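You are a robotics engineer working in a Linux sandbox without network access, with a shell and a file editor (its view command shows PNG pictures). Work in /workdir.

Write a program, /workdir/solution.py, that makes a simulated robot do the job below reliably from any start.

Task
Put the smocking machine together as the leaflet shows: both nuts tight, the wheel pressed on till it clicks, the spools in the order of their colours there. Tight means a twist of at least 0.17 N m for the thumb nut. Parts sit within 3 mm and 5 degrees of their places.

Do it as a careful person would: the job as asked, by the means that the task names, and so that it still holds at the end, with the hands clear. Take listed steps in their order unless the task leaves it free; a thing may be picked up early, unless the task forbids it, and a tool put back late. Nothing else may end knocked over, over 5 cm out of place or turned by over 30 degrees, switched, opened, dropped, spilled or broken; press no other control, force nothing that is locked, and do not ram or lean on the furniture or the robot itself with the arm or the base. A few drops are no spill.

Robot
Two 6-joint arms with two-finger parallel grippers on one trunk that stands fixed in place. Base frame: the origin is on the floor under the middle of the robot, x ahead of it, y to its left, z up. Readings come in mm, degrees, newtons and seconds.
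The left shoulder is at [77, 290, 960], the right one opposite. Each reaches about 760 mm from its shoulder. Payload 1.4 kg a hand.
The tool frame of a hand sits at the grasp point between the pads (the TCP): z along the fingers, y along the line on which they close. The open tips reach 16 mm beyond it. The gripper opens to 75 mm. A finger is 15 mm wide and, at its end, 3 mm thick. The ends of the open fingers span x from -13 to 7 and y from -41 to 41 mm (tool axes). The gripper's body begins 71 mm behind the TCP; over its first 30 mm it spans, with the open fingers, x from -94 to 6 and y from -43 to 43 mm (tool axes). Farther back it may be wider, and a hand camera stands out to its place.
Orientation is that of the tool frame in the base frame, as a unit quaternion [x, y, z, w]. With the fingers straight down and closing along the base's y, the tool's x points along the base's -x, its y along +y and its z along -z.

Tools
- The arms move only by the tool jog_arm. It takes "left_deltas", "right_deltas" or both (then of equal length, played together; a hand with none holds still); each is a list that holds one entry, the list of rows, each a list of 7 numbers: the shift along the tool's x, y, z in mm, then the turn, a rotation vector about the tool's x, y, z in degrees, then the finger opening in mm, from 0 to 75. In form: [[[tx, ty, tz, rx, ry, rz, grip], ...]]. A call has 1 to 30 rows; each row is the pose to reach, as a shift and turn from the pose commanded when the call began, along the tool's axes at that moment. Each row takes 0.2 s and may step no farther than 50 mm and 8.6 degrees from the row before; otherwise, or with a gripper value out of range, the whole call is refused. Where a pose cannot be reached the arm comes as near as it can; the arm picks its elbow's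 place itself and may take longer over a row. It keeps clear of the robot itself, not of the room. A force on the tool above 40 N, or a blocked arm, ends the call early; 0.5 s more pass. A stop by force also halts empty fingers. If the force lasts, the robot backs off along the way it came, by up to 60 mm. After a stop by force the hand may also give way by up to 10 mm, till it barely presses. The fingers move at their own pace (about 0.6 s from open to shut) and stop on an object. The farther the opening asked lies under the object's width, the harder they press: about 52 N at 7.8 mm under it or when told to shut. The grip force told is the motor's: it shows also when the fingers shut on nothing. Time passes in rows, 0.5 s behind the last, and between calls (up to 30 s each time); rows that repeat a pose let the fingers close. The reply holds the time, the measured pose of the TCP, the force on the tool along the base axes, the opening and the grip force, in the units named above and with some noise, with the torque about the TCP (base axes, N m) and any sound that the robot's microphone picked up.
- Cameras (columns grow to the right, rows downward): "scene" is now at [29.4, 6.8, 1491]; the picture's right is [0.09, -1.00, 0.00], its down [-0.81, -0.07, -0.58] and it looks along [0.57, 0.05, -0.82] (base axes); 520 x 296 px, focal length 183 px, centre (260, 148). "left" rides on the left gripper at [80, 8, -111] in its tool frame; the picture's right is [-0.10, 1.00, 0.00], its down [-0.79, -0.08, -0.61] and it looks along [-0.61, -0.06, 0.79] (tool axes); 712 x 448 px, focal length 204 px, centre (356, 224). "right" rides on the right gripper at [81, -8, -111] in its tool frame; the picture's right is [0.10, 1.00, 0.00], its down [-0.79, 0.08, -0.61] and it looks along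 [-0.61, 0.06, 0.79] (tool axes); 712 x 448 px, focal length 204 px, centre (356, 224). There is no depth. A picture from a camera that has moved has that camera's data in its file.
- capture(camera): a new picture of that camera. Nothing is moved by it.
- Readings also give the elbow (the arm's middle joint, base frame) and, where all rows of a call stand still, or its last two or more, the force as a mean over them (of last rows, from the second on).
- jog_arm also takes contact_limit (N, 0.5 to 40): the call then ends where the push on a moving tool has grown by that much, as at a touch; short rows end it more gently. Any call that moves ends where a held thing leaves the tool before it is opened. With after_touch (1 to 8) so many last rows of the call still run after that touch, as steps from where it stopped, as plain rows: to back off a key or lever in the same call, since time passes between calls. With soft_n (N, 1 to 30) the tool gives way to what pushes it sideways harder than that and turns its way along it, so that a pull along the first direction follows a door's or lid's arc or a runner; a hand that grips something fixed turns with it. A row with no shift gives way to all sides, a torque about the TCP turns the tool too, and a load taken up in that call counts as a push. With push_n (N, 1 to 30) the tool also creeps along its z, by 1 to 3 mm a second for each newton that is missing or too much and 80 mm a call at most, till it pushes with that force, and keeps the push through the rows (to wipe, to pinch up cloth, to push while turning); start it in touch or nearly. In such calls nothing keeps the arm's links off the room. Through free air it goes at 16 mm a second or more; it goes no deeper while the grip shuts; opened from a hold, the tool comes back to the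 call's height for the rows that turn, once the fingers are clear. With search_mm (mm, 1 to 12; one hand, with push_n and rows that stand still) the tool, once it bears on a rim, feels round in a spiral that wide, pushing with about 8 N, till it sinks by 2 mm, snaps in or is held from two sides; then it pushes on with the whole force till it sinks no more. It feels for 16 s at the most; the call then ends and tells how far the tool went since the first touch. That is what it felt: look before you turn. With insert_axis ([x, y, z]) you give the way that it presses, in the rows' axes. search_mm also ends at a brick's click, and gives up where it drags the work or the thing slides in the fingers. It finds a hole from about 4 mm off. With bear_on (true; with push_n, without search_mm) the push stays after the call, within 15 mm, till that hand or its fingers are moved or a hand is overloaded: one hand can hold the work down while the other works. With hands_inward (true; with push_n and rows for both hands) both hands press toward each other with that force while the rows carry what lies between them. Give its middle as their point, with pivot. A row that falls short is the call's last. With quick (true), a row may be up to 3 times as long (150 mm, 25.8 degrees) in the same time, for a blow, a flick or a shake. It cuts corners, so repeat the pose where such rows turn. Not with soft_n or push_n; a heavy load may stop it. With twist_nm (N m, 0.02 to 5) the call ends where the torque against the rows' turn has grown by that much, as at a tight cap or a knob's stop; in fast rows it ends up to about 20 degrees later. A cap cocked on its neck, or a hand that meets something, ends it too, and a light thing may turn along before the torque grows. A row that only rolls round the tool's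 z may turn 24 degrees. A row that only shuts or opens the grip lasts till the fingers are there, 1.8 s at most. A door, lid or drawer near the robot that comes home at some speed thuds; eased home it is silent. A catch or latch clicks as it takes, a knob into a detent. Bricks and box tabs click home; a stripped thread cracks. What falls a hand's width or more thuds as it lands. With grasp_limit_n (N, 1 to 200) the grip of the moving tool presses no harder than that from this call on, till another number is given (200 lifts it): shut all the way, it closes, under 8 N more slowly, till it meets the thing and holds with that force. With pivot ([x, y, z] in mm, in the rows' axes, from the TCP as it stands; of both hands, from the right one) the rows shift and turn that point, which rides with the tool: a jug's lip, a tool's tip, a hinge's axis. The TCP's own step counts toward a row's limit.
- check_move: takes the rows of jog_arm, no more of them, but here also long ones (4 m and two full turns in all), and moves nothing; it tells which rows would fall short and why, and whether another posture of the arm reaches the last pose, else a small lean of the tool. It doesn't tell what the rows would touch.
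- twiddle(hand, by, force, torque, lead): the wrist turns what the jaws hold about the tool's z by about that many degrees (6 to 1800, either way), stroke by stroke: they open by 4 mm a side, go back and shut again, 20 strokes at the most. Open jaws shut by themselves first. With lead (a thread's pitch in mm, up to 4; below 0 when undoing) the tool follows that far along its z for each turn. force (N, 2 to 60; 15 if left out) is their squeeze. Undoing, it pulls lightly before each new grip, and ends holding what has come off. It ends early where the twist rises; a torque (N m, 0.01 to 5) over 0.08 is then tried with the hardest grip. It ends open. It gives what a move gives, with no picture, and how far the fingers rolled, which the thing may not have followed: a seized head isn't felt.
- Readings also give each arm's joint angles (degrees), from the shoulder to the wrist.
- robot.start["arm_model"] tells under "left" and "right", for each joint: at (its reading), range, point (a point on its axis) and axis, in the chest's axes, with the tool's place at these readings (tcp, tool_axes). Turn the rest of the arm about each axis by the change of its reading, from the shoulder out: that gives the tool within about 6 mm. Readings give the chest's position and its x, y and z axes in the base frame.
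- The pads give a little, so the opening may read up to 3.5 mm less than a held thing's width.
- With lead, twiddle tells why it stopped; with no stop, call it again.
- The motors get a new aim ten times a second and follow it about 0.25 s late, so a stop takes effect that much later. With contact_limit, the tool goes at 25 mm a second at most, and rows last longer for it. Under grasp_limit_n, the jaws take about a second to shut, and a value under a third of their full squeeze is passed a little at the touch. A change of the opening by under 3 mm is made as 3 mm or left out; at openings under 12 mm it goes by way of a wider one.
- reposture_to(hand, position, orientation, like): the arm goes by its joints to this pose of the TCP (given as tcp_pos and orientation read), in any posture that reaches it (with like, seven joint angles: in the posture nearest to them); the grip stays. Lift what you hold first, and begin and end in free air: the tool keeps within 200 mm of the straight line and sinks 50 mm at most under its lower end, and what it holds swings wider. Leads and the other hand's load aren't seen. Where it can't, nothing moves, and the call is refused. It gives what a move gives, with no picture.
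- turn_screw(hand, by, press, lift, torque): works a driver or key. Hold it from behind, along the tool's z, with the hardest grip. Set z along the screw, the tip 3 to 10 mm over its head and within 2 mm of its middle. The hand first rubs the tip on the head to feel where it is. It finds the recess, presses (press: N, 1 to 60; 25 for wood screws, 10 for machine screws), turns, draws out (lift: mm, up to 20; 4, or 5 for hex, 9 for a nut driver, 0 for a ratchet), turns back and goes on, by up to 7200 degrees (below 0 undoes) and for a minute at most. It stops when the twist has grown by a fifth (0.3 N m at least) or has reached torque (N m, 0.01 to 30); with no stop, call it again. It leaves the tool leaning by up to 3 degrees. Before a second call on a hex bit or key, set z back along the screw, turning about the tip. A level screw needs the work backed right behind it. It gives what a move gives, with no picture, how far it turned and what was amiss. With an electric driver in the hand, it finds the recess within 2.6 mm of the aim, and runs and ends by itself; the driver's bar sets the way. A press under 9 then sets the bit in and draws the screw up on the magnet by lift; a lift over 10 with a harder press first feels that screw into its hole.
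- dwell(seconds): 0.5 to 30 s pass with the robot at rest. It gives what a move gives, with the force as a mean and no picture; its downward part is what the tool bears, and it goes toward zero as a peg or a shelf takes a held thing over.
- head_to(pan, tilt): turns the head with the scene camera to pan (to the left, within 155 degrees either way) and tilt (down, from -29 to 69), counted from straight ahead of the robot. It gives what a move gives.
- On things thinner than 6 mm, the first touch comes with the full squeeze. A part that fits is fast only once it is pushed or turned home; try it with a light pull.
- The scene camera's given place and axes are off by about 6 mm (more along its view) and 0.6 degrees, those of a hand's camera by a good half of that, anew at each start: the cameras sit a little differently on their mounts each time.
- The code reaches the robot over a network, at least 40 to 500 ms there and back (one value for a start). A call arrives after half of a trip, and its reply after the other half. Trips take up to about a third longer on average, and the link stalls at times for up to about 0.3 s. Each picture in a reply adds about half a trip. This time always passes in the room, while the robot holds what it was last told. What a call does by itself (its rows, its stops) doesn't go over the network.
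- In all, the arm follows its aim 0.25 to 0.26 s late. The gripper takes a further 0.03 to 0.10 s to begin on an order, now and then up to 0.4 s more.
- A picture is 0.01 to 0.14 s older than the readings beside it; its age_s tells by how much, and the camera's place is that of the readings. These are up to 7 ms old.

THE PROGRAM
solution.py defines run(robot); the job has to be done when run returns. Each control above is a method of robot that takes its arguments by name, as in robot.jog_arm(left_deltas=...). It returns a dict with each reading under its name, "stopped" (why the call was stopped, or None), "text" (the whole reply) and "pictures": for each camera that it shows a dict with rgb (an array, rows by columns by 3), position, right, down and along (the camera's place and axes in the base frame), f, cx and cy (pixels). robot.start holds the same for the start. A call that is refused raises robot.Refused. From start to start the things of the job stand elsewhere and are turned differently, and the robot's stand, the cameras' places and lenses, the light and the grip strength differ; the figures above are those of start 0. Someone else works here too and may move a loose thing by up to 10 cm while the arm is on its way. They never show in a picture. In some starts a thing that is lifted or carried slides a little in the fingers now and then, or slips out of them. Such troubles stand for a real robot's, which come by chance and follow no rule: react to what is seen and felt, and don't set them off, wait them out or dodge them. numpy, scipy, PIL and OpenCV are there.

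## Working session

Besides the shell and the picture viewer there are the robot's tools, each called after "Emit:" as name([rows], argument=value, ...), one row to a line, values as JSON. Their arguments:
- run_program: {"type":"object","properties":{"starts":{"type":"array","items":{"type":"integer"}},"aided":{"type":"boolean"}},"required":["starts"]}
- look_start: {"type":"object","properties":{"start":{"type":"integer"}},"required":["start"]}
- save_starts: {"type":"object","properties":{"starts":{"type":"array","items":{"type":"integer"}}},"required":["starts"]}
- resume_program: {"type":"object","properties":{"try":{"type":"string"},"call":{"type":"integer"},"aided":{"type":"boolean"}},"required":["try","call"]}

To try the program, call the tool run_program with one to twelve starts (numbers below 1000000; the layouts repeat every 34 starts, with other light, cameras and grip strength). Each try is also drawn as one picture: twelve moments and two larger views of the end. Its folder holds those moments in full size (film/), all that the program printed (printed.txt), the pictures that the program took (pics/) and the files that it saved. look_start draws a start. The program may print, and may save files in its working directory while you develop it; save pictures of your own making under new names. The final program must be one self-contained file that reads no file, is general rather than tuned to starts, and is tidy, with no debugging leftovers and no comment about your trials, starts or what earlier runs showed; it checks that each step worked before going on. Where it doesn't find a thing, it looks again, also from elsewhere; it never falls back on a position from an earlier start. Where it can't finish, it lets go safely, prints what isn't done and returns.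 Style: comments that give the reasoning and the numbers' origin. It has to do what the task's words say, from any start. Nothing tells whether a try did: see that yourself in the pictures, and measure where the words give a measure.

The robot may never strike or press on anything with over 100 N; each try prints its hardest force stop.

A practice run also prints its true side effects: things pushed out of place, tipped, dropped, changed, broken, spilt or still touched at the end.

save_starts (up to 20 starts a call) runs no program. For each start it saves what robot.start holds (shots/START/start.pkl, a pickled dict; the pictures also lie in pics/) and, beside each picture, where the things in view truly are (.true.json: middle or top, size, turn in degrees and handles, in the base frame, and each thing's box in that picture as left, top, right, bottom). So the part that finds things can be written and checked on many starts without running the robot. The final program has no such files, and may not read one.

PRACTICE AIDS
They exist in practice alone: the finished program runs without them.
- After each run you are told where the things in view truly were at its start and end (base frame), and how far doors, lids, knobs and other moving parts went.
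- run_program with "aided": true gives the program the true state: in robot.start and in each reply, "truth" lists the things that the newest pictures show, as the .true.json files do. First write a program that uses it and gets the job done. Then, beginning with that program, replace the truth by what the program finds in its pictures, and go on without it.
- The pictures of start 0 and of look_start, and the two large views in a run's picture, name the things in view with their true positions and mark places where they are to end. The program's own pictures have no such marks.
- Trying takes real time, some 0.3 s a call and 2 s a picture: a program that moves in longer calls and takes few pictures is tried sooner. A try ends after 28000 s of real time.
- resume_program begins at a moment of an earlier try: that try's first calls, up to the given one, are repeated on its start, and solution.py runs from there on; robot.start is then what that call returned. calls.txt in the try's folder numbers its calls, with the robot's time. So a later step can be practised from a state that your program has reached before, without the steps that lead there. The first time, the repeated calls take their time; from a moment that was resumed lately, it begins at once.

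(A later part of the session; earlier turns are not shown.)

View /tmp/a.png

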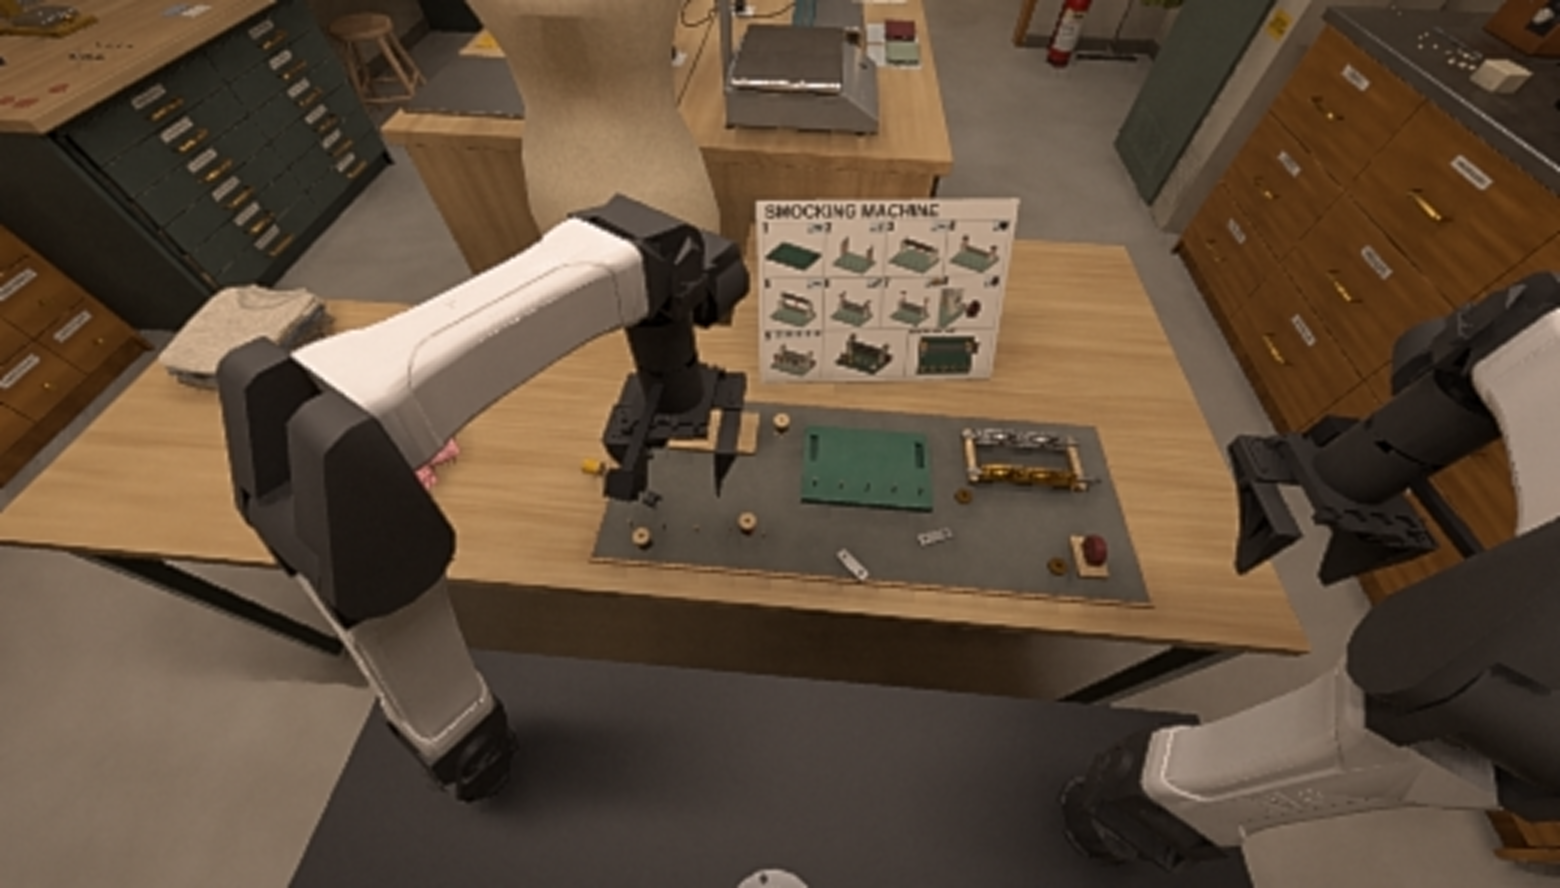

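View /tmp/b.png

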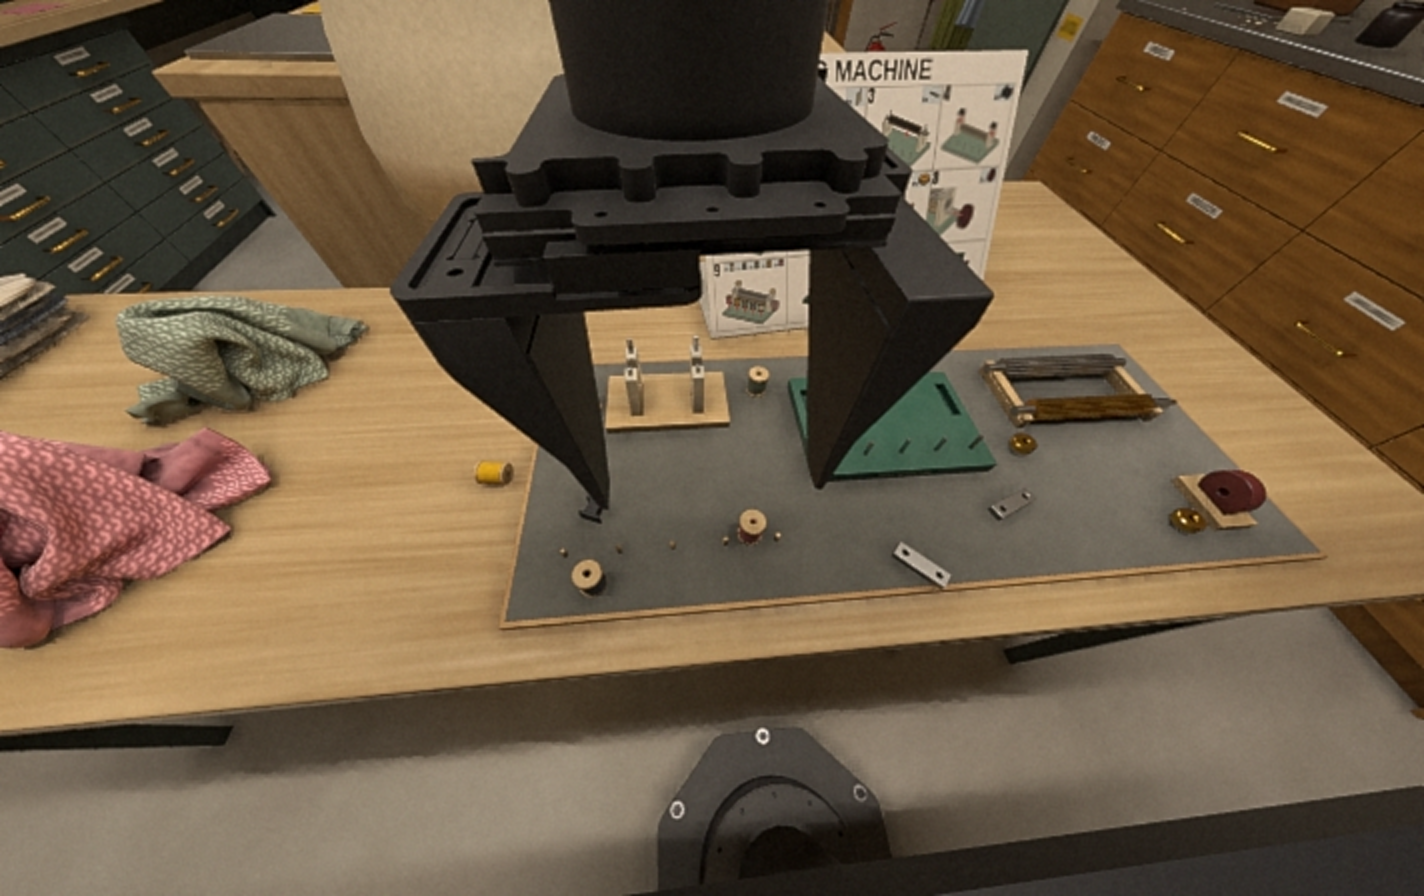

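```bash
cd /workdir; cat > explib.py <<'E'
import numpy as np, pickle, time
from scipy.spatial.transform import Rotation as Rot
DOWN=np.diag([-1.,1,-1])
def rz(d): return Rot.from_euler('z',d,degrees=True).as_matrix()
def ry(d): return Rot.from_euler('y',d,degrees=True).as_matrix()
def rx(d): return Rot.from_euler('x',d,degrees=True).as_matrix()
class X:
    def __init__(s,robot):
        s.r=robot; s.last=robot.start; s.grip={'left':75.,'right':75.}; s.log=[]
        s.cmd={h:s.pose(h) for h in ('left','right')}
    def pose(s,h):
        return np.array(s.last[h+'_tcp_pos'],float),Rot.from_quat(s.last[h+'_orientation']).as_matrix()
    def take(s,r,tag=''):
        s.last={**s.last,**r}
        s.log.append((tag,r))
        return r
    def go(s,h,p,R,grip=None,step=45,astep=8,**kw):
        p=np.array(p,float)
        if grip is not None: s.grip[h]=grip
        while True:
            p0,R0=s.cmd[h]
            d=R0.T@(p-p0); w=Rot.from_matrix(R0.T@R).as_rotvec(degrees=True)
            n=int(max(1,np.ceil(np.linalg.norm(d)/step),np.ceil(np.linalg.norm(w)/astep)))
            m=min(n,28)
            rows=[[*(d*k/n),*(w*k/n),s.grip[h]] for k in range(1,m+1)]
            rows=[[float(v) for v in r] for r in rows]
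            rows+= [rows[-1]]*2
            r=s.take(s.r.jog_arm(**{h+'_deltas':[rows]},**kw),'jog')
            s.cmd[h]=(p0+R0@d*m/n,R0@Rot.from_rotvec(w*m/n,degrees=True).as_matrix())
            if r['stopped']: print('STOP',r['stopped']); s.cmd[h]=s.pose(h); return r
            if m==n: break
        q,Q=s.pose(h)
        print(h,'cmd',p.round(1),'err',(q-p).round(1),Rot.from_matrix(Q@R.T).as_rotvec(degrees=True).round(2),'F',r[h+'_force'],'J',r[h+'_joint angles'],'pics',list(r.get('pictures',{})))
        return r
    def cap(s,c):
        return s.take(s.r.capture(camera=c),'cap')
    def camgo(s,h,cam,at,yaw=None,**kw):
        # camera at cam looking at 'at'
        cam=np.array(cam,float); v=np.array(at,float)-cam
        az=np.degrees(np.arctan2(v[1],v[0])) if yaw is None else yaw
        el=np.degrees(np.arctan2(-v[2],np.hypot(v[0],v[1])))
        R=rz(az)@ry(el-kw.pop('el0',62))@DOWN
        return s.go(h,cam-R@np.array([80,0,-111.]),R,**kw)
    def save(s):
        pickle.dump(s.log,open('log.pkl','wb'))
E
cat > solution.py <<'E'
import sys; sys.path.insert(0,'/workdir')
from explib import *
def run(robot):
    x=X(robot)
    print(dir(robot))
    r=x.go('left',[330,330,1000],DOWN)
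    print(r['text']); print(r.keys())
    r=x.cap('scene'); print(r['text']); print(r.keys())
    x.go('right',[400,-150,950],DOWN); x.cap('right')
    x.go('right',[550,-120,980],ry(-50)@DOWN); x.cap('right')
    x.go('right',[640,-120,1000],ry(-60)@DOWN); x.cap('right')
    x.go('right',[450,-120,900],DOWN); x.cap('right')
    x.go('right',[500,-100,850],DOWN); x.cap('right')
    x.save()
E
```

```text
(no output)
```

Emit:
run_program(starts=[0], aided=true)

```text
start 0: the program ran to its end; ended at 16 s after 12 calls; force stops 0; side effects: none; picture: runs/004_start0/film.png
truly, at the start (base frame, mm): slotted cheek middle [560.0, 185.0, 793.0], turned -90.0 degrees; bearing block middle [504.0, 254.0, 756.0], turned 25.0 degrees; top strap middle [343.0, -80.0, 753.0], turned 135.0 degrees; slotted cheek middle [560.0, 115.0, 793.0], turned -90.0 degrees; bearing block middle [422.0, 226.0, 756.0], turned 157.0 degrees; top strap middle [398.0, -201.0, 753.0], turned -159.0 degrees; drive roller middle [510.0, -360.0, 767.0], turned 180.0 degrees; top roller middle [580.0, -350.0, 767.0], turned 180.0 degrees; gathering spool middle [388.0, 75.0, 764.0], turned -25.0 degrees; gathering spool middle [475.0, 334.0, 751.0], turned -8.0 degrees; gathering spool middle [576.0, 40.0, 764.0], turned 97.0 degrees; gathering spool middle [351.0, 222.0, 764.0], turned 149.0 degrees; gathering spool middle [561.0, 240.0, 764.0], turned -17.0 degrees; thumb nut middle [469.0, -250.0, 756.0], turned -95.0 degrees; thumb nut middle [365.0, -371.0, 756.0], turned -153.0 degrees; hand wheel middle [386.0, -420.0, 773.0], turned 180.0 degrees
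truly, at the end (base frame, mm): slotted cheek middle [560.0, 185.0, 793.0], turned -90.0 degrees; top strap middle [343.0, -80.0, 753.0], turned 135.0 degrees; slotted cheek middle [560.0, 115.0, 793.0], turned -90.0 degrees; bearing block middle [422.0, 226.0, 756.0], turned 157.0 degrees; top strap middle [398.0, -201.0, 753.0], turned -159.0 degrees; drive roller middle [510.0, -360.0, 767.0], turned 180.0 degrees; top roller middle [580.0, -350.0, 767.0], turned 180.0 degrees; gathering spool middle [388.0, 75.0, 764.0], turned -25.0 degrees; gathering spool middle [475.0, 334.0, 751.0], turned -8.0 degrees; gathering spool middle [576.0, 40.0, 764.0], turned 97.0 degrees; gathering spool middle [351.0, 222.0, 764.0], turned 149.0 degrees; gathering spool middle [561.0, 240.0, 764.0], turned -17.0 degrees; thumb nut middle [469.0, -250.0, 756.0], turned -95.0 degrees; thumb nut middle [365.0, -371.0, 756.0], turned -153.0 degrees; hand wheel middle [386.0, -420.0, 773.0], turned 180.0 degrees; smocking machine base middle [510.0, -100.0, 768.0], turned -90.0 degrees
', '__le__', '__lt__', '__module__', '__ne__', '__new__', '__reduce__', '__reduce_ex__', '__repr__', '__setattr__', '__sizeof__', '__static_attributes__', '__str__', '__subclasshook__', '__weakref__', '_answer', '_n', 'start']
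left cmd [ 330.  330. 1000.] err [-2.1 -1.1  0.5] [-0.11  0.23  0.34] F [-5.2, 0.1, -1.8] J [-5.4, 9.3, 0.0, 89.9, 81.0, 89.9, -5.0] pics []
clock: 2.1
left_tcp_pos: [327.9, 328.9, 1000.5]
left_orientation: [-0.003, 1.0, -0.001, -0.002]
left_force: [-5.2, 0.1, -1.8]
left_mean force: [-5.0, 0.09, -2.52]
left_moment: [0.0, 0.05, 0.06]
left_gripper_width: 75.0
left_grip_force: 0.1
left_joint angles: [-5.4, 9.3, 0.0, 89.9, 81.0, 89.9, -5.0]
left_elbow: [122.1, 306.2, 1220.9]
right_tcp_pos: [257.7, -459.8, 1020.8]
right_orientation: [0.005, 1.0, -0.002, -0.002]
right_force: [-0.6, -0.5, -0.7]
right_mean force: [0.0, -0.11, -0.12]
right_moment: [0.03, 0.01, 0.0]
right_gripper_width: 75.0
right_grip_force: 0.0
right_joint angles: [-33.4, 4.5, 0.0, 90.6, 84.9, 90.3, -32.8]
right_elbow: [94.0, -322.0, 1223.1]
left joints allow a turn about the tool's z of: [120.0, -130.0]
chest position: [0.0, -0.2, 960.0]
chest axes: [[1.0, 0.0, 0.0], [0.0, 1.0, 0.0], [0.0, 0.0, 1.0]]
head pan, tilt: [5.2, 54.8]
dict_keys(['stopped', 'text', 'clock', 'left_tcp_pos', 'left_orientation', 'left_force', 'left_mean force', 'left_moment', 'left_gripper_width', 'left_grip_force', 'left_joint angles', 'left_elbow', 'right_tcp_pos', 'right_orientation', 'right_force', 'right_mean force', 'right_moment', 'right_gripper_width', 'right_grip_force', 'right_joint angles', 'right_elbow', "left joints allow a turn about the tool's z of", 'chest position', 'chest axes', 'head pan, tilt', 'truth', 'pictures'])
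taken
dict_keys(['stopped', 'text', 'taken', 'truth', 'pictures'])
right cmd [ 400. -150.  950.] err [0.5 0.  0.2] [ 0.34 -0.34  0.57] F [-7.8, -2.8, -2.3] J [21.3, 31.8, 0.0, 70.6, 77.2, 89.8, 20.7] pics []
right cmd [ 550. -120.  980.] err [-1.8  1.2 -4. ] [0.26 0.82 0.25] F [7.1, 3.4, 1.6] J [24.8, 23.8, 0.0, 87.3, 22.3, 108.2, 16.8] pics []
right cmd [ 640. -120. 1000.] err [-2.8  1.4 -0.1] [0.61 0.67 0.09] F [-8.7, -2.9, -1.8] J [21.5, 36.3, 0.0, 69.8, 16.3, 108.2, 11.8] pics []
right cmd [ 450. -120.  900.] err [ 1.1 -0.9  1.3] [-0.23 -0.69  0.34] F [-9.3, -4.2, -1.9] J [22.5, 47.8, 0.0, 54.8, 76.7, 90.4, 22.3] pics []
right cmd [ 500. -100.  850.] err [39.9 14.6 -0.9] [  3.9  -10.56   0.11] F [-3.9, -1.5, -0.9] J [22.4, 73.3, 0.0, 17.4, 78.1, 90.4, 22.2] pics []
```

```bash
cd /workdir; ls -R runs/004_start0 | head -60; cat runs/004_start0/calls.txt; head -c 1500 runs/004_start0/printed.txt; cat > v.py <<'E'
import sys,cv2,numpy as np
# v.py out scale file[:x0,y0,x1,y1] ...   (hand pictures are shown upright)
out=sys.argv[1]; sc=float(sys.argv[2]); ims=[]
cols=None
for a in sys.argv[3:]:
    if a.startswith('c='): cols=int(a[2:]); continue
    f,*c=a.split(':')
    im=cv2.imread(f)
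    if im.shape[1]==712: im=im[::-1,::-1]
    if c:
        x0,y0,x1,y1=map(int,c[0].split(',')); im=im[y0:y1,x0:x1]
    ims.append(cv2.resize(im,None,fx=sc,fy=sc,interpolation=cv2.INTER_CUBIC))
cols=cols or (1 if len(ims)==1 else 2)
H=max(i.shape[0] for i in ims);W=max(i.shape[1] for i in ims)
R=-(-len(ims)//cols); M=np.zeros((R*H,cols*W,3),np.uint8)
for k,i in enumerate(ims): M[k//cols*H:k//cols*H+i.shape[0],k%cols*W:k%cols*W+i.shape[1]]=i
cv2.imwrite(out,M)
E
```

```text
runs/004_start0:
calls.txt
film
film.png
log.pkl
pics
printed.txt
solution.py

runs/004_start0/film:
00_0s.png
01_0s.png
02_2s.png
03_2s.png
04_2s.png
05_8s.png
06_8s.png
07_14s.png
08_14s.png
09_14s.png
10_16s.png
11_16s.png

runs/004_start0/pics:
000_left.json
000_left.png
000_right.json
000_right.png
000_scene.json
000_scene.png
002_scene.json
002_scene.png
004_right.json
004_right.png
007_right.json
007_right.png
009_right.json
009_right.png
012_right.json
012_right.png
014_right.json
014_right.png
1 2.1 s jog_arm
2 2.4 s capture
3 5.2 s jog_arm
4 5.7 s capture
5 8.4 s jog_arm
6 8.6 s capture
7 10.6 s jog_arm
8 10.8 s capture
9 13.7 s jog_arm
10 13.9 s capture
11 15.6 s jog_arm
12 15.8 s capture
['Refused', '__class__', '__delattr__', '__dict__', '__dir__', '__doc__', '__eq__', '__firstlineno__', '__format__', '__ge__', '__getattr__', '__getattribute__', '__getstate__', '__gt__', '__hash__', '__init__', '__init_subclass__', '__le__', '__lt__', '__module__', '__ne__', '__new__', '__reduce__', '__reduce_ex__', '__repr__', '__setattr__', '__sizeof__', '__static_attributes__', '__str__', '__subclasshook__', '__weakref__', '_answer', '_n', 'start']
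left cmd [ 330.  330. 1000.] err [-2.1 -1.1  0.5] [-0.11  0.23  0.34] F [-5.2, 0.1, -1.8] J [-5.4, 9.3, 0.0, 89.9, 81.0, 89.9, -5.0] pics []
clock: 2.1
left_tcp_pos: [327.9, 328.9, 1000.5]
left_orientation: [-0.003, 1.0, -0.001, -0.002]
left_force: [-5.2, 0.1, -1.8]
left_mean force: [-5.0, 0.09, -2.52]
left_moment: [0.0, 0.05, 0.06]
left_gripper_width: 75.0
left_grip_force: 0.1
left_joint angles: [-5.4, 9.3, 0.0, 89.9, 81.0, 89.9, -5.0]
left_elbow: [122.1, 306.2, 1220.9]
right_tcp_pos: [257.7, -459.8, 1020.8]
right_orientation: [0.005, 1.0, -0.002, -0.002]
right_force: [-0.6, -0.5, -0.7]
right_mean force: [0.0, -0.11, -0.12]
right_moment: [0.03, 0.01, 0.0]
right_gripper_width: 75.0
right_grip_force: 0.0
right_joint angles: [-33.4, 4.5, 0.0, 90.6, 84.9, 90.3, -32.8]
right_elbow: [94.0, -322.0, 1223.1]
left joints allow a turn about the tool's z of: [120.0, -130.0]
chest position: [0.0, -0.2, 960.0]
chest axes: [[1.0, 0.0, 0.0], [0.0, 1.0, 0.0], [0.0, 0.0, 1.0]]
head pan, tilt: [5.2, 54.8]
dict_keys(['stopped', 'text', 'clock', '
```

```bash
cd /workdir; P=runs/004_start0/pics; python3 v.py /tmp/a.png 1.3 $P/007_right.png $P/009_right.png $P/012_right.png $P/014_right.png
```

```text
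(no output)
```

View /tmp/a.png

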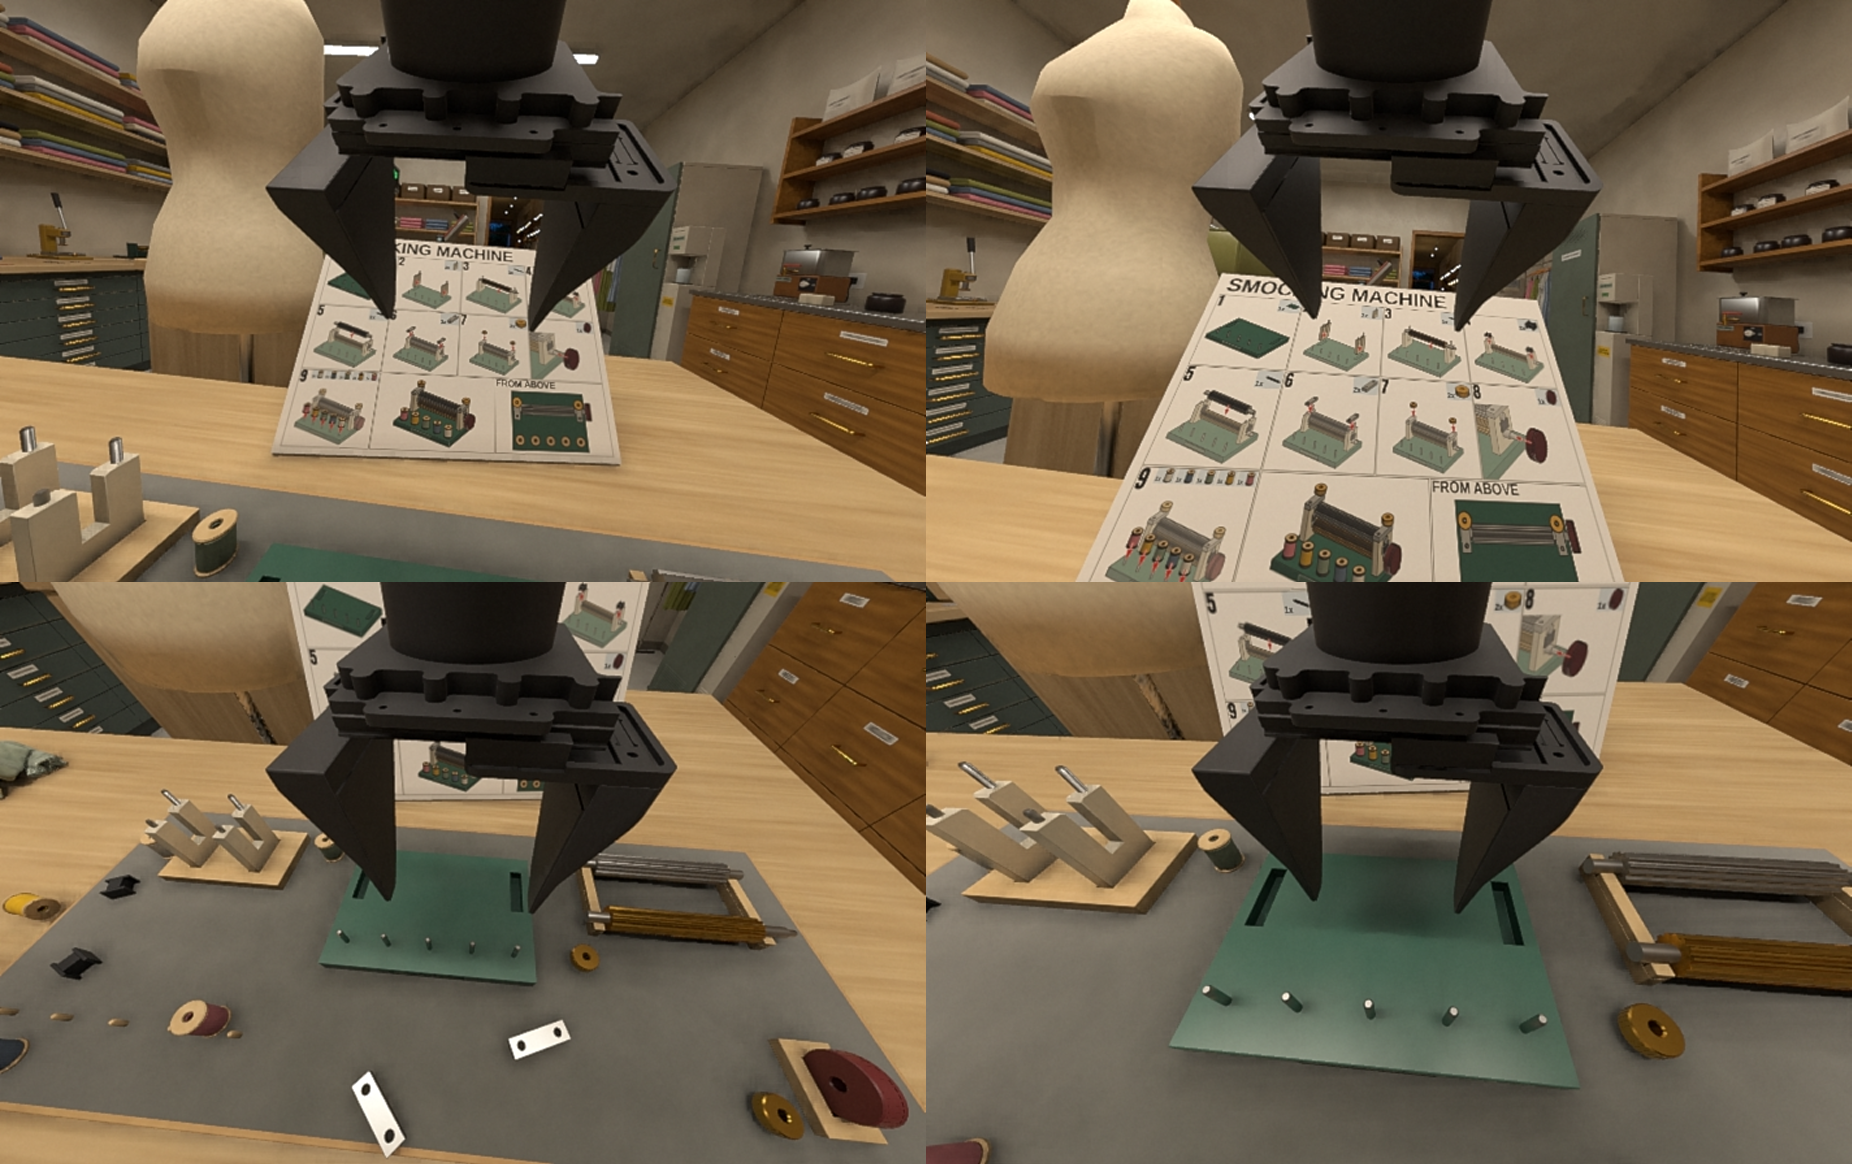

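```bash
cd /workdir; cat > kin.py <<'E'
import numpy as np, pickle
from scipy.spatial.transform import Rotation as Rot
def fk_model(m,q):
    R=np.eye(3);t=np.zeros(3)
    for a,p,ax,v in zip(m['at'],m['point'],m['axis'],q):
        ax=np.array(ax,float)
        if not ax.any(): continue
        Q=Rot.from_rotvec(ax/np.linalg.norm(ax)*np.radians(v-a)).as_matrix()
        p=np.array(p); t=t+R@(p-Q@p); R=R@Q
    return R@np.array(m['tcp'])+t+[0,0,960], R@np.array(m['tool_axes']).T
if __name__=='__main__':
    np.set_printoptions(precision=2,suppress=True)
    for s in (0,1,2):
      d=pickle.load(open(f'shots/{s}/start.pkl','rb'))
      for h in ('left','right'):
        m=d['arm_model'][h]
        # carry the axes to the zero posture
        q=[0,0,0,90,90,90,0]
        R=np.eye(3);t=np.zeros(3)
        print(s,h)
        for a,p,ax,v in zip(m['at'],m['point'],m['axis'],q):
            ax=np.array(ax,float);p=np.array(p)
            print('  ',R@p+t,R@ax)
            if not ax.any(): continue
            Q=Rot.from_rotvec(ax/np.linalg.norm(ax)*np.radians(v-a)).as_matrix()
            t=t+R@(p-Q@p); R=R@Q
        print(fk_model(m,q))
    d=pickle.load(open(f'shots/0/start.pkl','rb'))
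    for tag,r in pickle.load(open('runs/004_start0/log.pkl','rb')):
        if tag=='jog':
            p,R=fk_model(d['arm_model']['right'],r['right_joint angles'])
            print(p-r['right_tcp_pos'],(Rot.from_matrix(R)*Rot.from_quat(r['right_orientation']).inv()).as_rotvec(degrees=True))
        else:
            for c,pc in r['pictures'].items():
                if c=='right':
                    C=np.array([pc['right'],pc['down'],pc['along']]).T
                    R=Rot.from_quat(last['right_orientation']).as_matrix()
                    print('cam in tool',R.T@(pc['position']-last['right_tcp_pos']),(R.T@C).T.round(4).tolist())
        if tag=='jog': last=r
    for s in range(12):
        d=pickle.load(open(f'shots/{s}/start.pkl','rb'))
        for h in ('left','right'):
            pc=d['pictures'][h];R=Rot.from_quat(d[h+'_orientation']).as_matrix();C=np.array([pc['right'],pc['down'],pc['along']]).T
            print(s,h,pc['f'],R.T@(pc['position']-d[h+'_tcp_pos']),(R.T@C).T.round(3).tolist(),d['pictures']['scene']['f'])
E
python3 kin.py
```

```text
0 left
   [ 60.  300.  -40.9] [ 0.  0. -1.]
   [ 80.   300.03   0.  ] [0. 1. 0.]
   [ 80.   300.03   0.  ] [0. 0. 0.]
   [ 80.03 299.98 264.  ] [0. 1. 0.]
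   [325.   299.94 324.03] [0. 1. 0.]
   [364.45 299.99 249.94] [ 1. -0. -0.]
   [325.02 299.97 214.72] [0. 0. 1.]
(array([ 280.95,  299.95, 1043.64]), array([[-1.,  0., -0.],
       [ 0.,  1., -0.],
       [ 0., -0., -1.]]))
0 right
   [  60.  -300.   -40.9] [0. 0. 1.]
   [  80. -300.    0.] [0. 1. 0.]
   [  80. -300.    0.] [0. 0. 0.]
   [  79.95 -299.96  264.02] [ 0.  1. -0.]
   [ 324.99 -300.01  323.97] [0. 1. 0.]
   [ 364.51 -299.99  249.99] [-1.  0.  0.]
   [ 325.   -299.97  214.67] [-0.  0. -1.]
(array([ 280.98, -300.  , 1043.74]), array([[-1.,  0., -0.],
       [ 0.,  1.,  0.],
       [ 0.,  0., -1.]]))
1 left
   [ 60.  300.  -40.9] [ 0.  0. -1.]
   [ 80.01 300.01   0.  ] [0. 1. 0.]
   [ 80.01 300.01   0.  ] [0. 0. 0.]
   [ 80.01 299.96 264.02] [0. 1. 0.]
   [324.98 299.9  324.01] [ 0.  1. -0.]
   [364.47 299.95 249.97] [ 1. -0. -0.]
   [325.01 299.99 214.7 ] [-0.  0.  1.]
(array([ 280.95,  299.98, 1043.72]), array([[-1., -0.,  0.],
       [-0.,  1., -0.],
       [ 0., -0., -1.]]))
1 right
   [  60.  -300.   -40.9] [0. 0. 1.]
   [  80.01 -299.93    0.  ] [-0.  1.  0.]
   [  80.01 -299.93    0.  ] [0. 0. 0.]
   [  79.99 -299.98  263.98] [-0.  1.  0.]
   [ 325.01 -299.98  323.97] [-0.  1.  0.]
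   [ 364.56 -299.98  250.02] [-1. -0. -0.]
   [ 325.01 -299.97  214.67] [ 0. -0. -1.]
(array([ 281.  , -300.  , 1043.67]), array([[-1., -0.,  0.],
       [-0.,  1., -0.],
       [-0., -0., -1.]]))
2 left
   [ 60.  300.  -40.9] [ 0.  0. -1.]
   [ 79.94 299.98   0.  ] [-0.  1.  0.]
   [ 79.94 299.98   0.  ] [0. 0. 0.]
   [ 80.04 299.97 264.01] [-0.  1. -0.]
   [325.03 299.97 324.02] [-0.  1.  0.]
   [364.48 300.05 249.98] [1. 0. 0.]
   [324.96 299.98 214.72] [-0. -0.  1.]
(array([ 280.95,  299.99, 1043.65]), array([[-1., -0.,  0.],
       [-0.,  1.,  0.],
       [-0.,  0., -1.]]))
2 right
   [  60.  -300.   -40.9] [0. 0. 1.]
   [  80.04 -299.99    0.  ] [-0.  1.  0.]
   [  80.04 -299.99    0.  ] [0. 0. 0.]
   [  79.96 -299.96  263.95] [-0.  1.  0.]
   [ 324.99 -299.91  324.02] [-0.  1. -0.]
   [ 364.48 -299.96  250.08] [-1. -0. -0.]
   [ 325.   -299.96  214.72] [ 0. -0. -1.]
(array([ 280.97, -299.96, 1043.68]), array([[-1., -0.,  0.],
       [-0.,  1., -0.],
       [-0., -0., -1.]]))
[-0.01 -0.15  0.24] [-0.02 -0.06 -0.03]
[ 0.02  0.09 -0.31] [-0.01  0.05  0.02]
cam in tool [  79.63   -9.14 -111.04] [[0.0989, 0.9951, -0.0009], [-0.7882, 0.0777, -0.6106], [-0.6075, 0.0611, 0.792]]
[-0.24  0.38  0.62] [ 0.   -0.06 -0.02]
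cam in tool [  79.93   -8.86 -110.2 ] [[0.0965, 0.9954, -0.0002], [-0.7868, 0.0762, -0.6124], [-0.6095, 0.0592, 0.7905]]
[ 0.12 -0.61  0.41] [-0.1  -0.06 -0.16]
cam in tool [  79.92   -8.93 -110.27] [[0.0971, 0.9952, 0.0015], [-0.787, 0.0777, -0.6121], [-0.6093, 0.0582, 0.7908]]
[ 0.21 -0.2   0.32] [ 0.13 -0.11 -0.15]
cam in tool [  80.03   -9.06 -110.53] [[0.0963, 0.9954, -0.0021], [-0.7872, 0.0748, -0.6122], [-0.6092, 0.0607, 0.7907]]
[-0.1  -0.11  0.09] [-0.02  0.05  0.04]
cam in tool [  76.86   -7.8  -108.19] [[0.0983, 0.9951, -0.0075], [-0.774, 0.0717, -0.6292], [-0.6256, 0.0676, 0.7772]]
0 left 203.8 [  81.13    7.55 -110.11] [[-0.098, 0.995, -0.001], [-0.788, -0.078, -0.61], [-0.608, -0.059, 0.792]] 182.6
0 right 203.8 [  79.86   -9.24 -110.55] [[0.098, 0.995, -0.001], [-0.787, 0.077, -0.612], [-0.609, 0.061, 0.791]] 182.6
1 left 203.8 [  80.8     7.02 -109.42] [[-0.099, 0.995, 0.002], [-0.786, -0.077, -0.613], [-0.61, -0.063, 0.79]] 237.8
1 right 203.8 [  78.4    -8.03 -111.01] [[0.097, 0.995, 0.0], [-0.788, 0.077, -0.611], [-0.608, 0.059, 0.792]] 237.8
2 left 203.8 [  81.66    7.93 -109.68] [[-0.096, 0.995, -0.002], [-0.786, -0.077, -0.613], [-0.61, -0.057, 0.79]] 183.8
2 right 203.8 [  79.82   -9.3  -110.91] [[0.099, 0.995, -0.003], [-0.788, 0.076, -0.611], [-0.608, 0.063, 0.791]] 183.8
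3 left 203.8 [  79.73    8.07 -109.71] [[-0.097, 0.995, -0.0], [-0.787, -0.077, -0.612], [-0.609, -0.06, 0.791]] 184.9
3 right 203.8 [  81.19   -6.56 -110.87] [[0.099, 0.995, 0.0], [-0.787, 0.078, -0.611], [-0.609, 0.06, 0.791]] 184.9
4 left 203.8 [  80.5     6.66 -109.18] [[-0.099, 0.995, -0.003], [-0.787, -0.08, -0.611], [-0.609, -0.058, 0.791]] 206.9
4 right 203.8 [  78.53   -8.11 -110.66] [[0.097, 0.995, -0.002], [-0.788, 0.075, -0.611], [-0.608, 0.061, 0.792]] 206.9
5 left 203.8 [  79.39    8.3  -109.51] [[-0.098, 0.995, 0.0], [-0.786, -0.077, -0.613], [-0.61, -0.06, 0.79]] 189.0
5 right 203.8 [  80.78   -6.43 -110.73] [[0.1, 0.995, -0.0], [-0.785, 0.078, -0.614], [-0.611, 0.061, 0.789]] 189.0
6 left 203.8 [  80.43    6.75 -109.32] [[-0.098, 0.995, -0.001], [-0.788, -0.078, -0.611], [-0.608, -0.059, 0.792]] 186.1
6 right 203.8 [  78.8    -8.61 -110.7 ] [[0.098, 0.995, -0.001], [-0.787, 0.077, -0.612], [-0.609, 0.061, 0.791]] 186.1
7 left 203.8 [  80.55    9.16 -109.53] [[-0.097, 0.995, -0.001], [-0.788, -0.077, -0.611], [-0.609, -0.059, 0.791]] 200.0
7 right 203.8 [  82.25   -8.57 -110.83] [[0.097, 0.995, -0.001], [-0.787, 0.076, -0.612], [-0.609, 0.061, 0.791]] 200.0
8 left 203.8 [  81.62    7.64 -109.75] [[-0.096, 0.995, 0.001], [-0.787, -0.076, -0.612], [-0.609, -0.06, 0.791]] 200.6
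8 right 203.8 [  79.9    -9.07 -110.72] [[0.098, 0.995, 0.001], [-0.788, 0.078, -0.611], [-0.608, 0.059, 0.792]] 200.6
9 left 203.8 [  81.52    7.58 -109.69] [[-0.098, 0.995, -0.001], [-0.786, -0.078, -0.613], [-0.61, -0.059, 0.79]] 209.3
9 right 203.8 [  79.98   -9.45 -110.6 ] [[0.098, 0.995, -0.001], [-0.787, 0.077, -0.612], [-0.609, 0.061, 0.791]] 209.3
10 left 203.8 [  80.42    8.92 -108.91] [[-0.097, 0.995, 0.001], [-0.787, -0.076, -0.613], [-0.61, -0.061, 0.79]] 234.0
10 right 203.8 [  78.45   -8.4  -106.81] [[0.099, 0.995, -0.001], [-0.788, 0.078, -0.611], [-0.608, 0.061, 0.792]] 234.0
11 left 203.8 [  80.24    8.58 -109.48] [[-0.097, 0.995, 0.001], [-0.787, -0.076, -0.612], [-0.609, -0.06, 0.791]] 212.1
11 right 203.8 [  82.07   -7.72 -110.6 ] [[0.099, 0.995, -0.0], [-0.786, 0.078, -0.613], [-0.61, 0.061, 0.79]] 212.1
```

```bash
cd /workdir; cat >> explib.py <<'E'
SGN={'left':1.,'right':-1.}
LIM=np.array([[-148,173],[-88,118],[2,175],[-88,88],[2,178],[-118,118.]])
def fk(h,q):
    s=SGN[h]
    A=rz(-s*q[0]); B=A@ry(q[1]); C=B@ry(q[2]-90); D=C@ry(q[3]-90); E=D@rx(s*(q[4]-90)); F=E@rz(s*q[5])
    W=np.array([60,300*s,960])+A@[20,0,0]+B@[0,0,264]+C@[245,0,60]+D@[0,0,-74]
    return W+F@[-44,0,-166.3],F@DOWN
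def ik(h,p,R):
    s=SGN[h]; F=R@DOWN
    W=np.array(p,float)-F@[-44,0,-166.3]-[60,300*s,960]
    a=np.degrees(np.arctan2(W[1],W[0])); G=rz(-a)@F
    pit,x6,z7=Rot.from_matrix(G).as_euler('YXZ',degrees=True)
    v=np.array([np.hypot(W[0],W[1])-20,0,W[2]])-ry(pit)@[0,0,-74]
    d=np.hypot(v[0],v[2]); L1,L2=264,np.hypot(245,60)
    c=(d*d-L1*L1-L2*L2)/(2*L1*L2)
    if abs(c)>1: return None
    e=np.arccos(c)
    q2=np.degrees(np.arctan2(v[0],v[2])-np.arctan2(L2*np.sin(e),L1+L2*np.cos(e)))
    q3=np.degrees(e)+np.degrees(np.arctan2(60,245))
    return np.array([-s*a,q2,q3,pit-q2-q3+180,90+s*x6,s*z7])
def margin(h,p,R):
    q=ik(h,p,R)
    if q is None: return -99
    return min((q-LIM[:,0]).min(),(LIM[:,1]-q).min(),q[2]-25)
E
python3 -c "
from explib import *
import pickle
for tag,r in pickle.load(open('runs/004_start0/log.pkl','rb')):
    if tag=='jog':
      for h in ('left','right'):
        q=np.delete(r[h+'_joint angles'],2)
        p,R=fk(h,q); print((p-r[h+'_tcp_pos']).round(1), (ik(h,p,R)-q).round(2) if ik(h,p,R) is not None else None)
for x in (200,250,300,400,500,550,600,650,700):
  for y in (-550,-300,-100,50,150):
    az=np.degrees(np.arctan2(y+300,x-60))
    print(x,y,[t for t in range(-20,90,5) if margin('right',[x,y,760],rz(az)@ry(-t)@DOWN)>2][:1],[t for t in range(-20,90,5) if margin('right',[x,y,850],rz(az)@ry(-t)@DOWN)>2][:1],end=' | ')
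  print()
"

```

```text
[ 0.  -0.  -0.1] [ 0.  0. -0.  0.  0.  0.]
[-0.  -0.1  0.2] [-0.  0.  0. -0.  0. -0.]
[ 0.2 -0.1  0.2] [ 0. -0.  0. -0.  0.  0.]
[ 0.   0.1 -0.4] [-0. -0.  0.  0. -0. -0.]
[ 0.1 -0.1  0.1] [ 0. -0.  0. -0.  0.  0.]
[-0.2  0.4  0.6] [ 0. -0.  0. -0.  0.  0.]
[-0.  -0.1  0.1] [ 0. -0.  0. -0.  0.  0.]
[ 0.2 -0.6  0.4] [ 0.  0.  0. -0.  0.  0.]
[-0.1 -0.1  0.1] [ 0. -0.  0. -0.  0.  0.]
[ 0.2 -0.2  0.3] [ 0. -0.  0.  0.  0.  0.]
[-0.1 -0.1  0.1] [ 0. -0.  0. -0.  0.  0.]
[-0.1 -0.1  0. ] [ 0.  0. -0.  0.  0.  0.]
200 -550 [-20] [-20] | 200 -300 [-20] [-20] | 200 -100 [-20] [-20] | 200 50 [-20] [-15] | 200 150 [0] [0] | 
250 -550 [-20] [-20] | 250 -300 [-20] [-20] | 250 -100 [-20] [-20] | 250 50 [-20] [-10] | 250 150 [5] [5] | 
300 -550 [-20] [-20] | 300 -300 [-20] [-20] | 300 -100 [-20] [-20] | 300 50 [-15] [-5] | 300 150 [10] [10] | 
400 -550 [-15] [-10] | 400 -300 [-20] [-20] | 400 -100 [-20] [-10] | 400 50 [5] [5] | 400 150 [20] [25] | 
500 -550 [5] [10] | 500 -300 [-10] [-5] | 500 -100 [0] [5] | 500 50 [20] [25] | 500 150 [35] [40] | 
550 -550 [15] [20] | 550 -300 [5] [5] | 550 -100 [10] [15] | 550 50 [30] [35] | 550 150 [45] [50] | 
600 -550 [30] [30] | 600 -300 [15] [20] | 600 -100 [25] [25] | 600 50 [40] [45] | 600 150 [55] [60] | 
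650 -550 [40] [40] | 650 -300 [25] [30] | 650 -100 [35] [40] | 650 50 [50] [55] | 650 150 [75] [70] | 
700 -550 [50] [55] | 700 -300 [40] [40] | 700 -100 [45] [50] | 700 50 [70] [65] | 700 150 [] [] | 
```

```bash
cd /workdir; python3 -c "
import json,numpy as np
def ray(f,u,v):
    c=json.load(open(f)); u,v=711-u,447-v
    d=np.array(c['along'])+np.array(c['right'])*(u-c['cx'])/c['f']+np.array(c['down'])*(v-c['cy'])/c['f']
    return np.array(c['position']),d/np.linalg.norm(d)
P='runs/004_start0/pics/'
for u,v in ((274,455),(621,463)):
    o,d=ray(P+'007_right.json',u/1.3,v/1.3); print(o+d*(740-o[2])/d[2])
def tri(rs):
    A=sum(np.eye(3)-np.outer(d,d) for o,d in rs); b=sum((np.eye(3)-np.outer(d,d))@o for o,d in rs); return np.linalg.solve(A,b)
print(tri([ray(P+'007_right.json',463/1.3,267/1.3),ray(P+'009_right.json',(1388-926)/1.3,315/1.3)]))
print(tri([ray(P+'007_right.json',303/1.3,376/1.3),ray(P+'009_right.json',(1143-926)/1.3,479/1.3)]))
"

```

```text
[726.01679174 118.9413186  740.        ]
[ 786.34710992 -345.08087808  740.        ]
[ 121.20395891 -146.83359063  977.58275152]
[745.48636082  94.34840775 836.0106003 ]
```

```bash
cd /workdir; python3 -c "
import json,numpy as np
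def ray(f,u,v):
    c=json.load(open(f))
    d=np.array(c['along'])+np.array(c['right'])*(u-c['cx'])/c['f']+np.array(c['down'])*(v-c['cy'])/c['f']
    return np.array(c['position']),d/np.linalg.norm(d)
for u,v in ((762,383),(993,378),(592,560),(1150,603),(1097,427),(803,502),(931,511),(927,430),(806,428)):
    o,d=ray('shots/0/pics/000_scene.json',u/3,v/3); print(o+d*(740-o[2])/d[2])
for u,v in ((757,200),(1018,198)):
    o,d=ray('shots/0/pics/000_scene.json',u/3,v/3); print([(o+d*(z-o[2])/d[2]).round() for z in (900,950,1000)])
"
cat > solution.py <<'E'
import sys; sys.path.insert(0,'/workdir')
from explib import *
def run(robot):
    x=X(robot)
    x.go('left',[330,330,1000],DOWN)
    def shot(h,p,az,t,roll=0):
        R=rz(az)@ry(-t)@rz(roll)@DOWN
        m=margin(h,p,R)
        if m<0: print('unreachable',p,az,t,m); return
        x.go(h,p,R); x.take(robot.dwell(seconds=0.5),'dwell'); x.cap(h)
    shot('right',[450,-200,1000],10,30)
    shot('right',[640,-120,1060],10,50)
    shot('right',[700,-40,1030],10,65)
    shot('right',[720,-130,1030],5,60)
    shot('right',[740,-220,1030],0,60)
    shot('right',[700,-220,920],0,50)
    shot('right',[700,-220,850],0,50)
    shot('right',[680,-120,850],5,50)
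    shot('right',[680,-40,850],5,60)
    shot('right',[690,-40,920],5,60)
    shot('right',[690,-130,920],5,50)
    shot('right',[450,-200,1000],10,30)
    x.save()
E
```

```text
[688.30357776  99.77919287 740.        ]
[ 738.82191481 -320.40246635  740.        ]
[325.01578256 309.246214   740.        ]
[ 333.24337049 -482.74094555  740.        ]
[ 640.93012993 -483.11347895  740.        ]
[449.11396496   9.04801749 740.        ]
[ 451.27283342 -188.80394654  740.        ]
[ 608.00033339 -192.48178031  740.        ]
[593.49771343  13.55167894 740.        ]
[array([1011.,  141.,  900.]), array([928., 129., 950.]), array([ 845.,  118., 1000.])]
[array([1064., -360.,  900.]), array([ 976., -329.,  950.]), array([ 889., -298., 1000.])]
```

Emit:
run_program(starts=[0])

```text
start 0: the program ran to its end; ended at 31 s after 25 calls; force stops 0; side effects: none; picture: runs/005_start0/film.png
truly, at the start (base frame, mm): slotted cheek middle [560.0, 185.0, 793.0], turned -90.0 degrees; bearing block middle [504.0, 254.0, 756.0], turned 25.0 degrees; top strap middle [343.0, -80.0, 753.0], turned 135.0 degrees; slotted cheek middle [560.0, 115.0, 793.0], turned -90.0 degrees; bearing block middle [422.0, 226.0, 756.0], turned 157.0 degrees; top strap middle [398.0, -201.0, 753.0], turned -159.0 degrees; drive roller middle [510.0, -360.0, 767.0], turned 180.0 degrees; top roller middle [580.0, -350.0, 767.0], turned 180.0 degrees; gathering spool middle [388.0, 75.0, 764.0], turned -25.0 degrees; gathering spool middle [475.0, 334.0, 751.0], turned -8.0 degrees; gathering spool middle [576.0, 40.0, 764.0], turned 97.0 degrees; gathering spool middle [351.0, 222.0, 764.0], turned 149.0 degrees; gathering spool middle [561.0, 240.0, 764.0], turned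 -17.0 degrees; thumb nut middle [469.0, -250.0, 756.0], turned -95.0 degrees; thumb nut middle [365.0, -371.0, 756.0], turned -153.0 degrees; hand wheel middle [386.0, -420.0, 773.0], turned 180.0 degrees
truly, at the end (base frame, mm): slotted cheek middle [560.0, 185.0, 793.0], turned -90.0 degrees; bearing block middle [504.0, 254.0, 756.0], turned 25.0 degrees; top strap middle [343.0, -80.0, 753.0], turned 135.0 degrees; slotted cheek middle [560.0, 115.0, 793.0], turned -90.0 degrees; bearing block middle [422.0, 226.0, 756.0], turned 157.0 degrees; top strap middle [398.0, -201.0, 753.0], turned -159.0 degrees; drive roller middle [510.0, -360.0, 767.0], turned 180.0 degrees; top roller middle [580.0, -350.0, 767.0], turned 180.0 degrees; gathering spool middle [388.0, 75.0, 764.0], turned -25.0 degrees; gathering spool middle [475.0, 334.0, 751.0], turned -8.0 degrees; gathering spool middle [576.0, 40.0, 764.0], turned 97.0 degrees; gathering spool middle [351.0, 222.0, 764.0], turned 149.0 degrees; gathering spool middle [561.0, 240.0, 764.0], turned -17.0 degrees; thumb nut middle [469.0, -250.0, 756.0], turned -95.0 degrees; thumb nut middle [365.0, -371.0, 756.0], turned -153.0 degrees; hand wheel middle [386.0, -420.0, 773.0], turned 180.0 degrees
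left cmd [ 330.  330. 1000.] err [-2. -1.  0.] [-0.11  0.23  0.46] F [-4.7, 0.3, -1.5] J [-5.4, 9.3, 0.0, 90.0, 80.9, 89.9, -4.9] pics []
right cmd [ 450. -200. 1000.] err [-3.   0.2 -0.5] [-0.07  0.66  0.69] F [-6.3, -1.5, -2.7] J [14.9, 10.6, 0.0, 90.7, 49.4, 92.0, 3.7] pics []
unreachable [640, -120, 1060] 10 50 -99
unreachable [700, -40, 1030] 10 65 -99
unreachable [720, -130, 1030] 5 60 -99
unreachable [740, -220, 1030] 0 60 -99
right cmd [ 700. -220.  920.] err [-0.5  1.3  3.3] [ 0.18 -0.21  0.97] F [-12.7, -1.3, -1.5] J [8.4, 55.2, 0.0, 48.5, 26.3, 95.6, 4.9] pics []
right cmd [ 700. -220.  850.] err [-2.5  1.2  1.7] [0.08 0.46 0.92] F [-7.4, -1.5, 1.9] J [8.4, 58.1, 0.0, 59.0, 13.7, 95.7, 5.0] pics []
right cmd [ 680. -120.  850.] err [1.5 2.7 4.5] [ 0.08 -0.61  0.84] F [-11.9, -3.4, 1.3] J [18.3, 59.0, 0.0, 57.2, 13.8, 99.6, 8.0] pics []
right cmd [680. -40. 850.] err [-2.1  1.5  1.3] [-0.43  0.43  0.98] F [-4.4, -2.0, 3.1] J [26.7, 61.7, 0.0, 58.6, 1.9, 108.0, 10.6] pics []
right cmd [690. -40. 920.] err [1.2 1.4 4.5] [ 0.12 -0.72  0.35] F [-11.8, -6.0, -1.4] J [26.2, 60.8, 0.0, 44.5, 15.6, 108.0, 10.5] pics []
right cmd [ 690. -130.  920.] err [ 1.4 -1.6 -2.2] [ 0.29 -0.45 -0.7 ] F [13.0, 4.5, 0.1] J [16.8, 59.0, 0.0, 42.7, 28.4, 99.5, 8.2] pics []
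right cmd [ 450. -200. 1000.] err [ 3.  -0.8 -0.2] [-0.19 -0.63 -0.68] F [2.7, 1.9, -0.4] J [14.9, 10.8, 0.0, 90.7, 48.1, 93.1, 4.7] pics []
```

```bash
cd /workdir; P=runs/005_start0/pics; ls $P/*.png; python3 v.py /tmp/a.png 1.35 $(ls $P/*right.png | sed -n '3,8p')
```

```text
runs/005_start0/pics/000_left.png
runs/005_start0/pics/000_right.png
runs/005_start0/pics/000_scene.png
runs/005_start0/pics/005_right.png
runs/005_start0/pics/008_right.png
runs/005_start0/pics/012_right.png
runs/005_start0/pics/015_right.png
runs/005_start0/pics/019_right.png
runs/005_start0/pics/022_right.png
runs/005_start0/pics/026_right.png
runs/005_start0/pics/030_right.png
```

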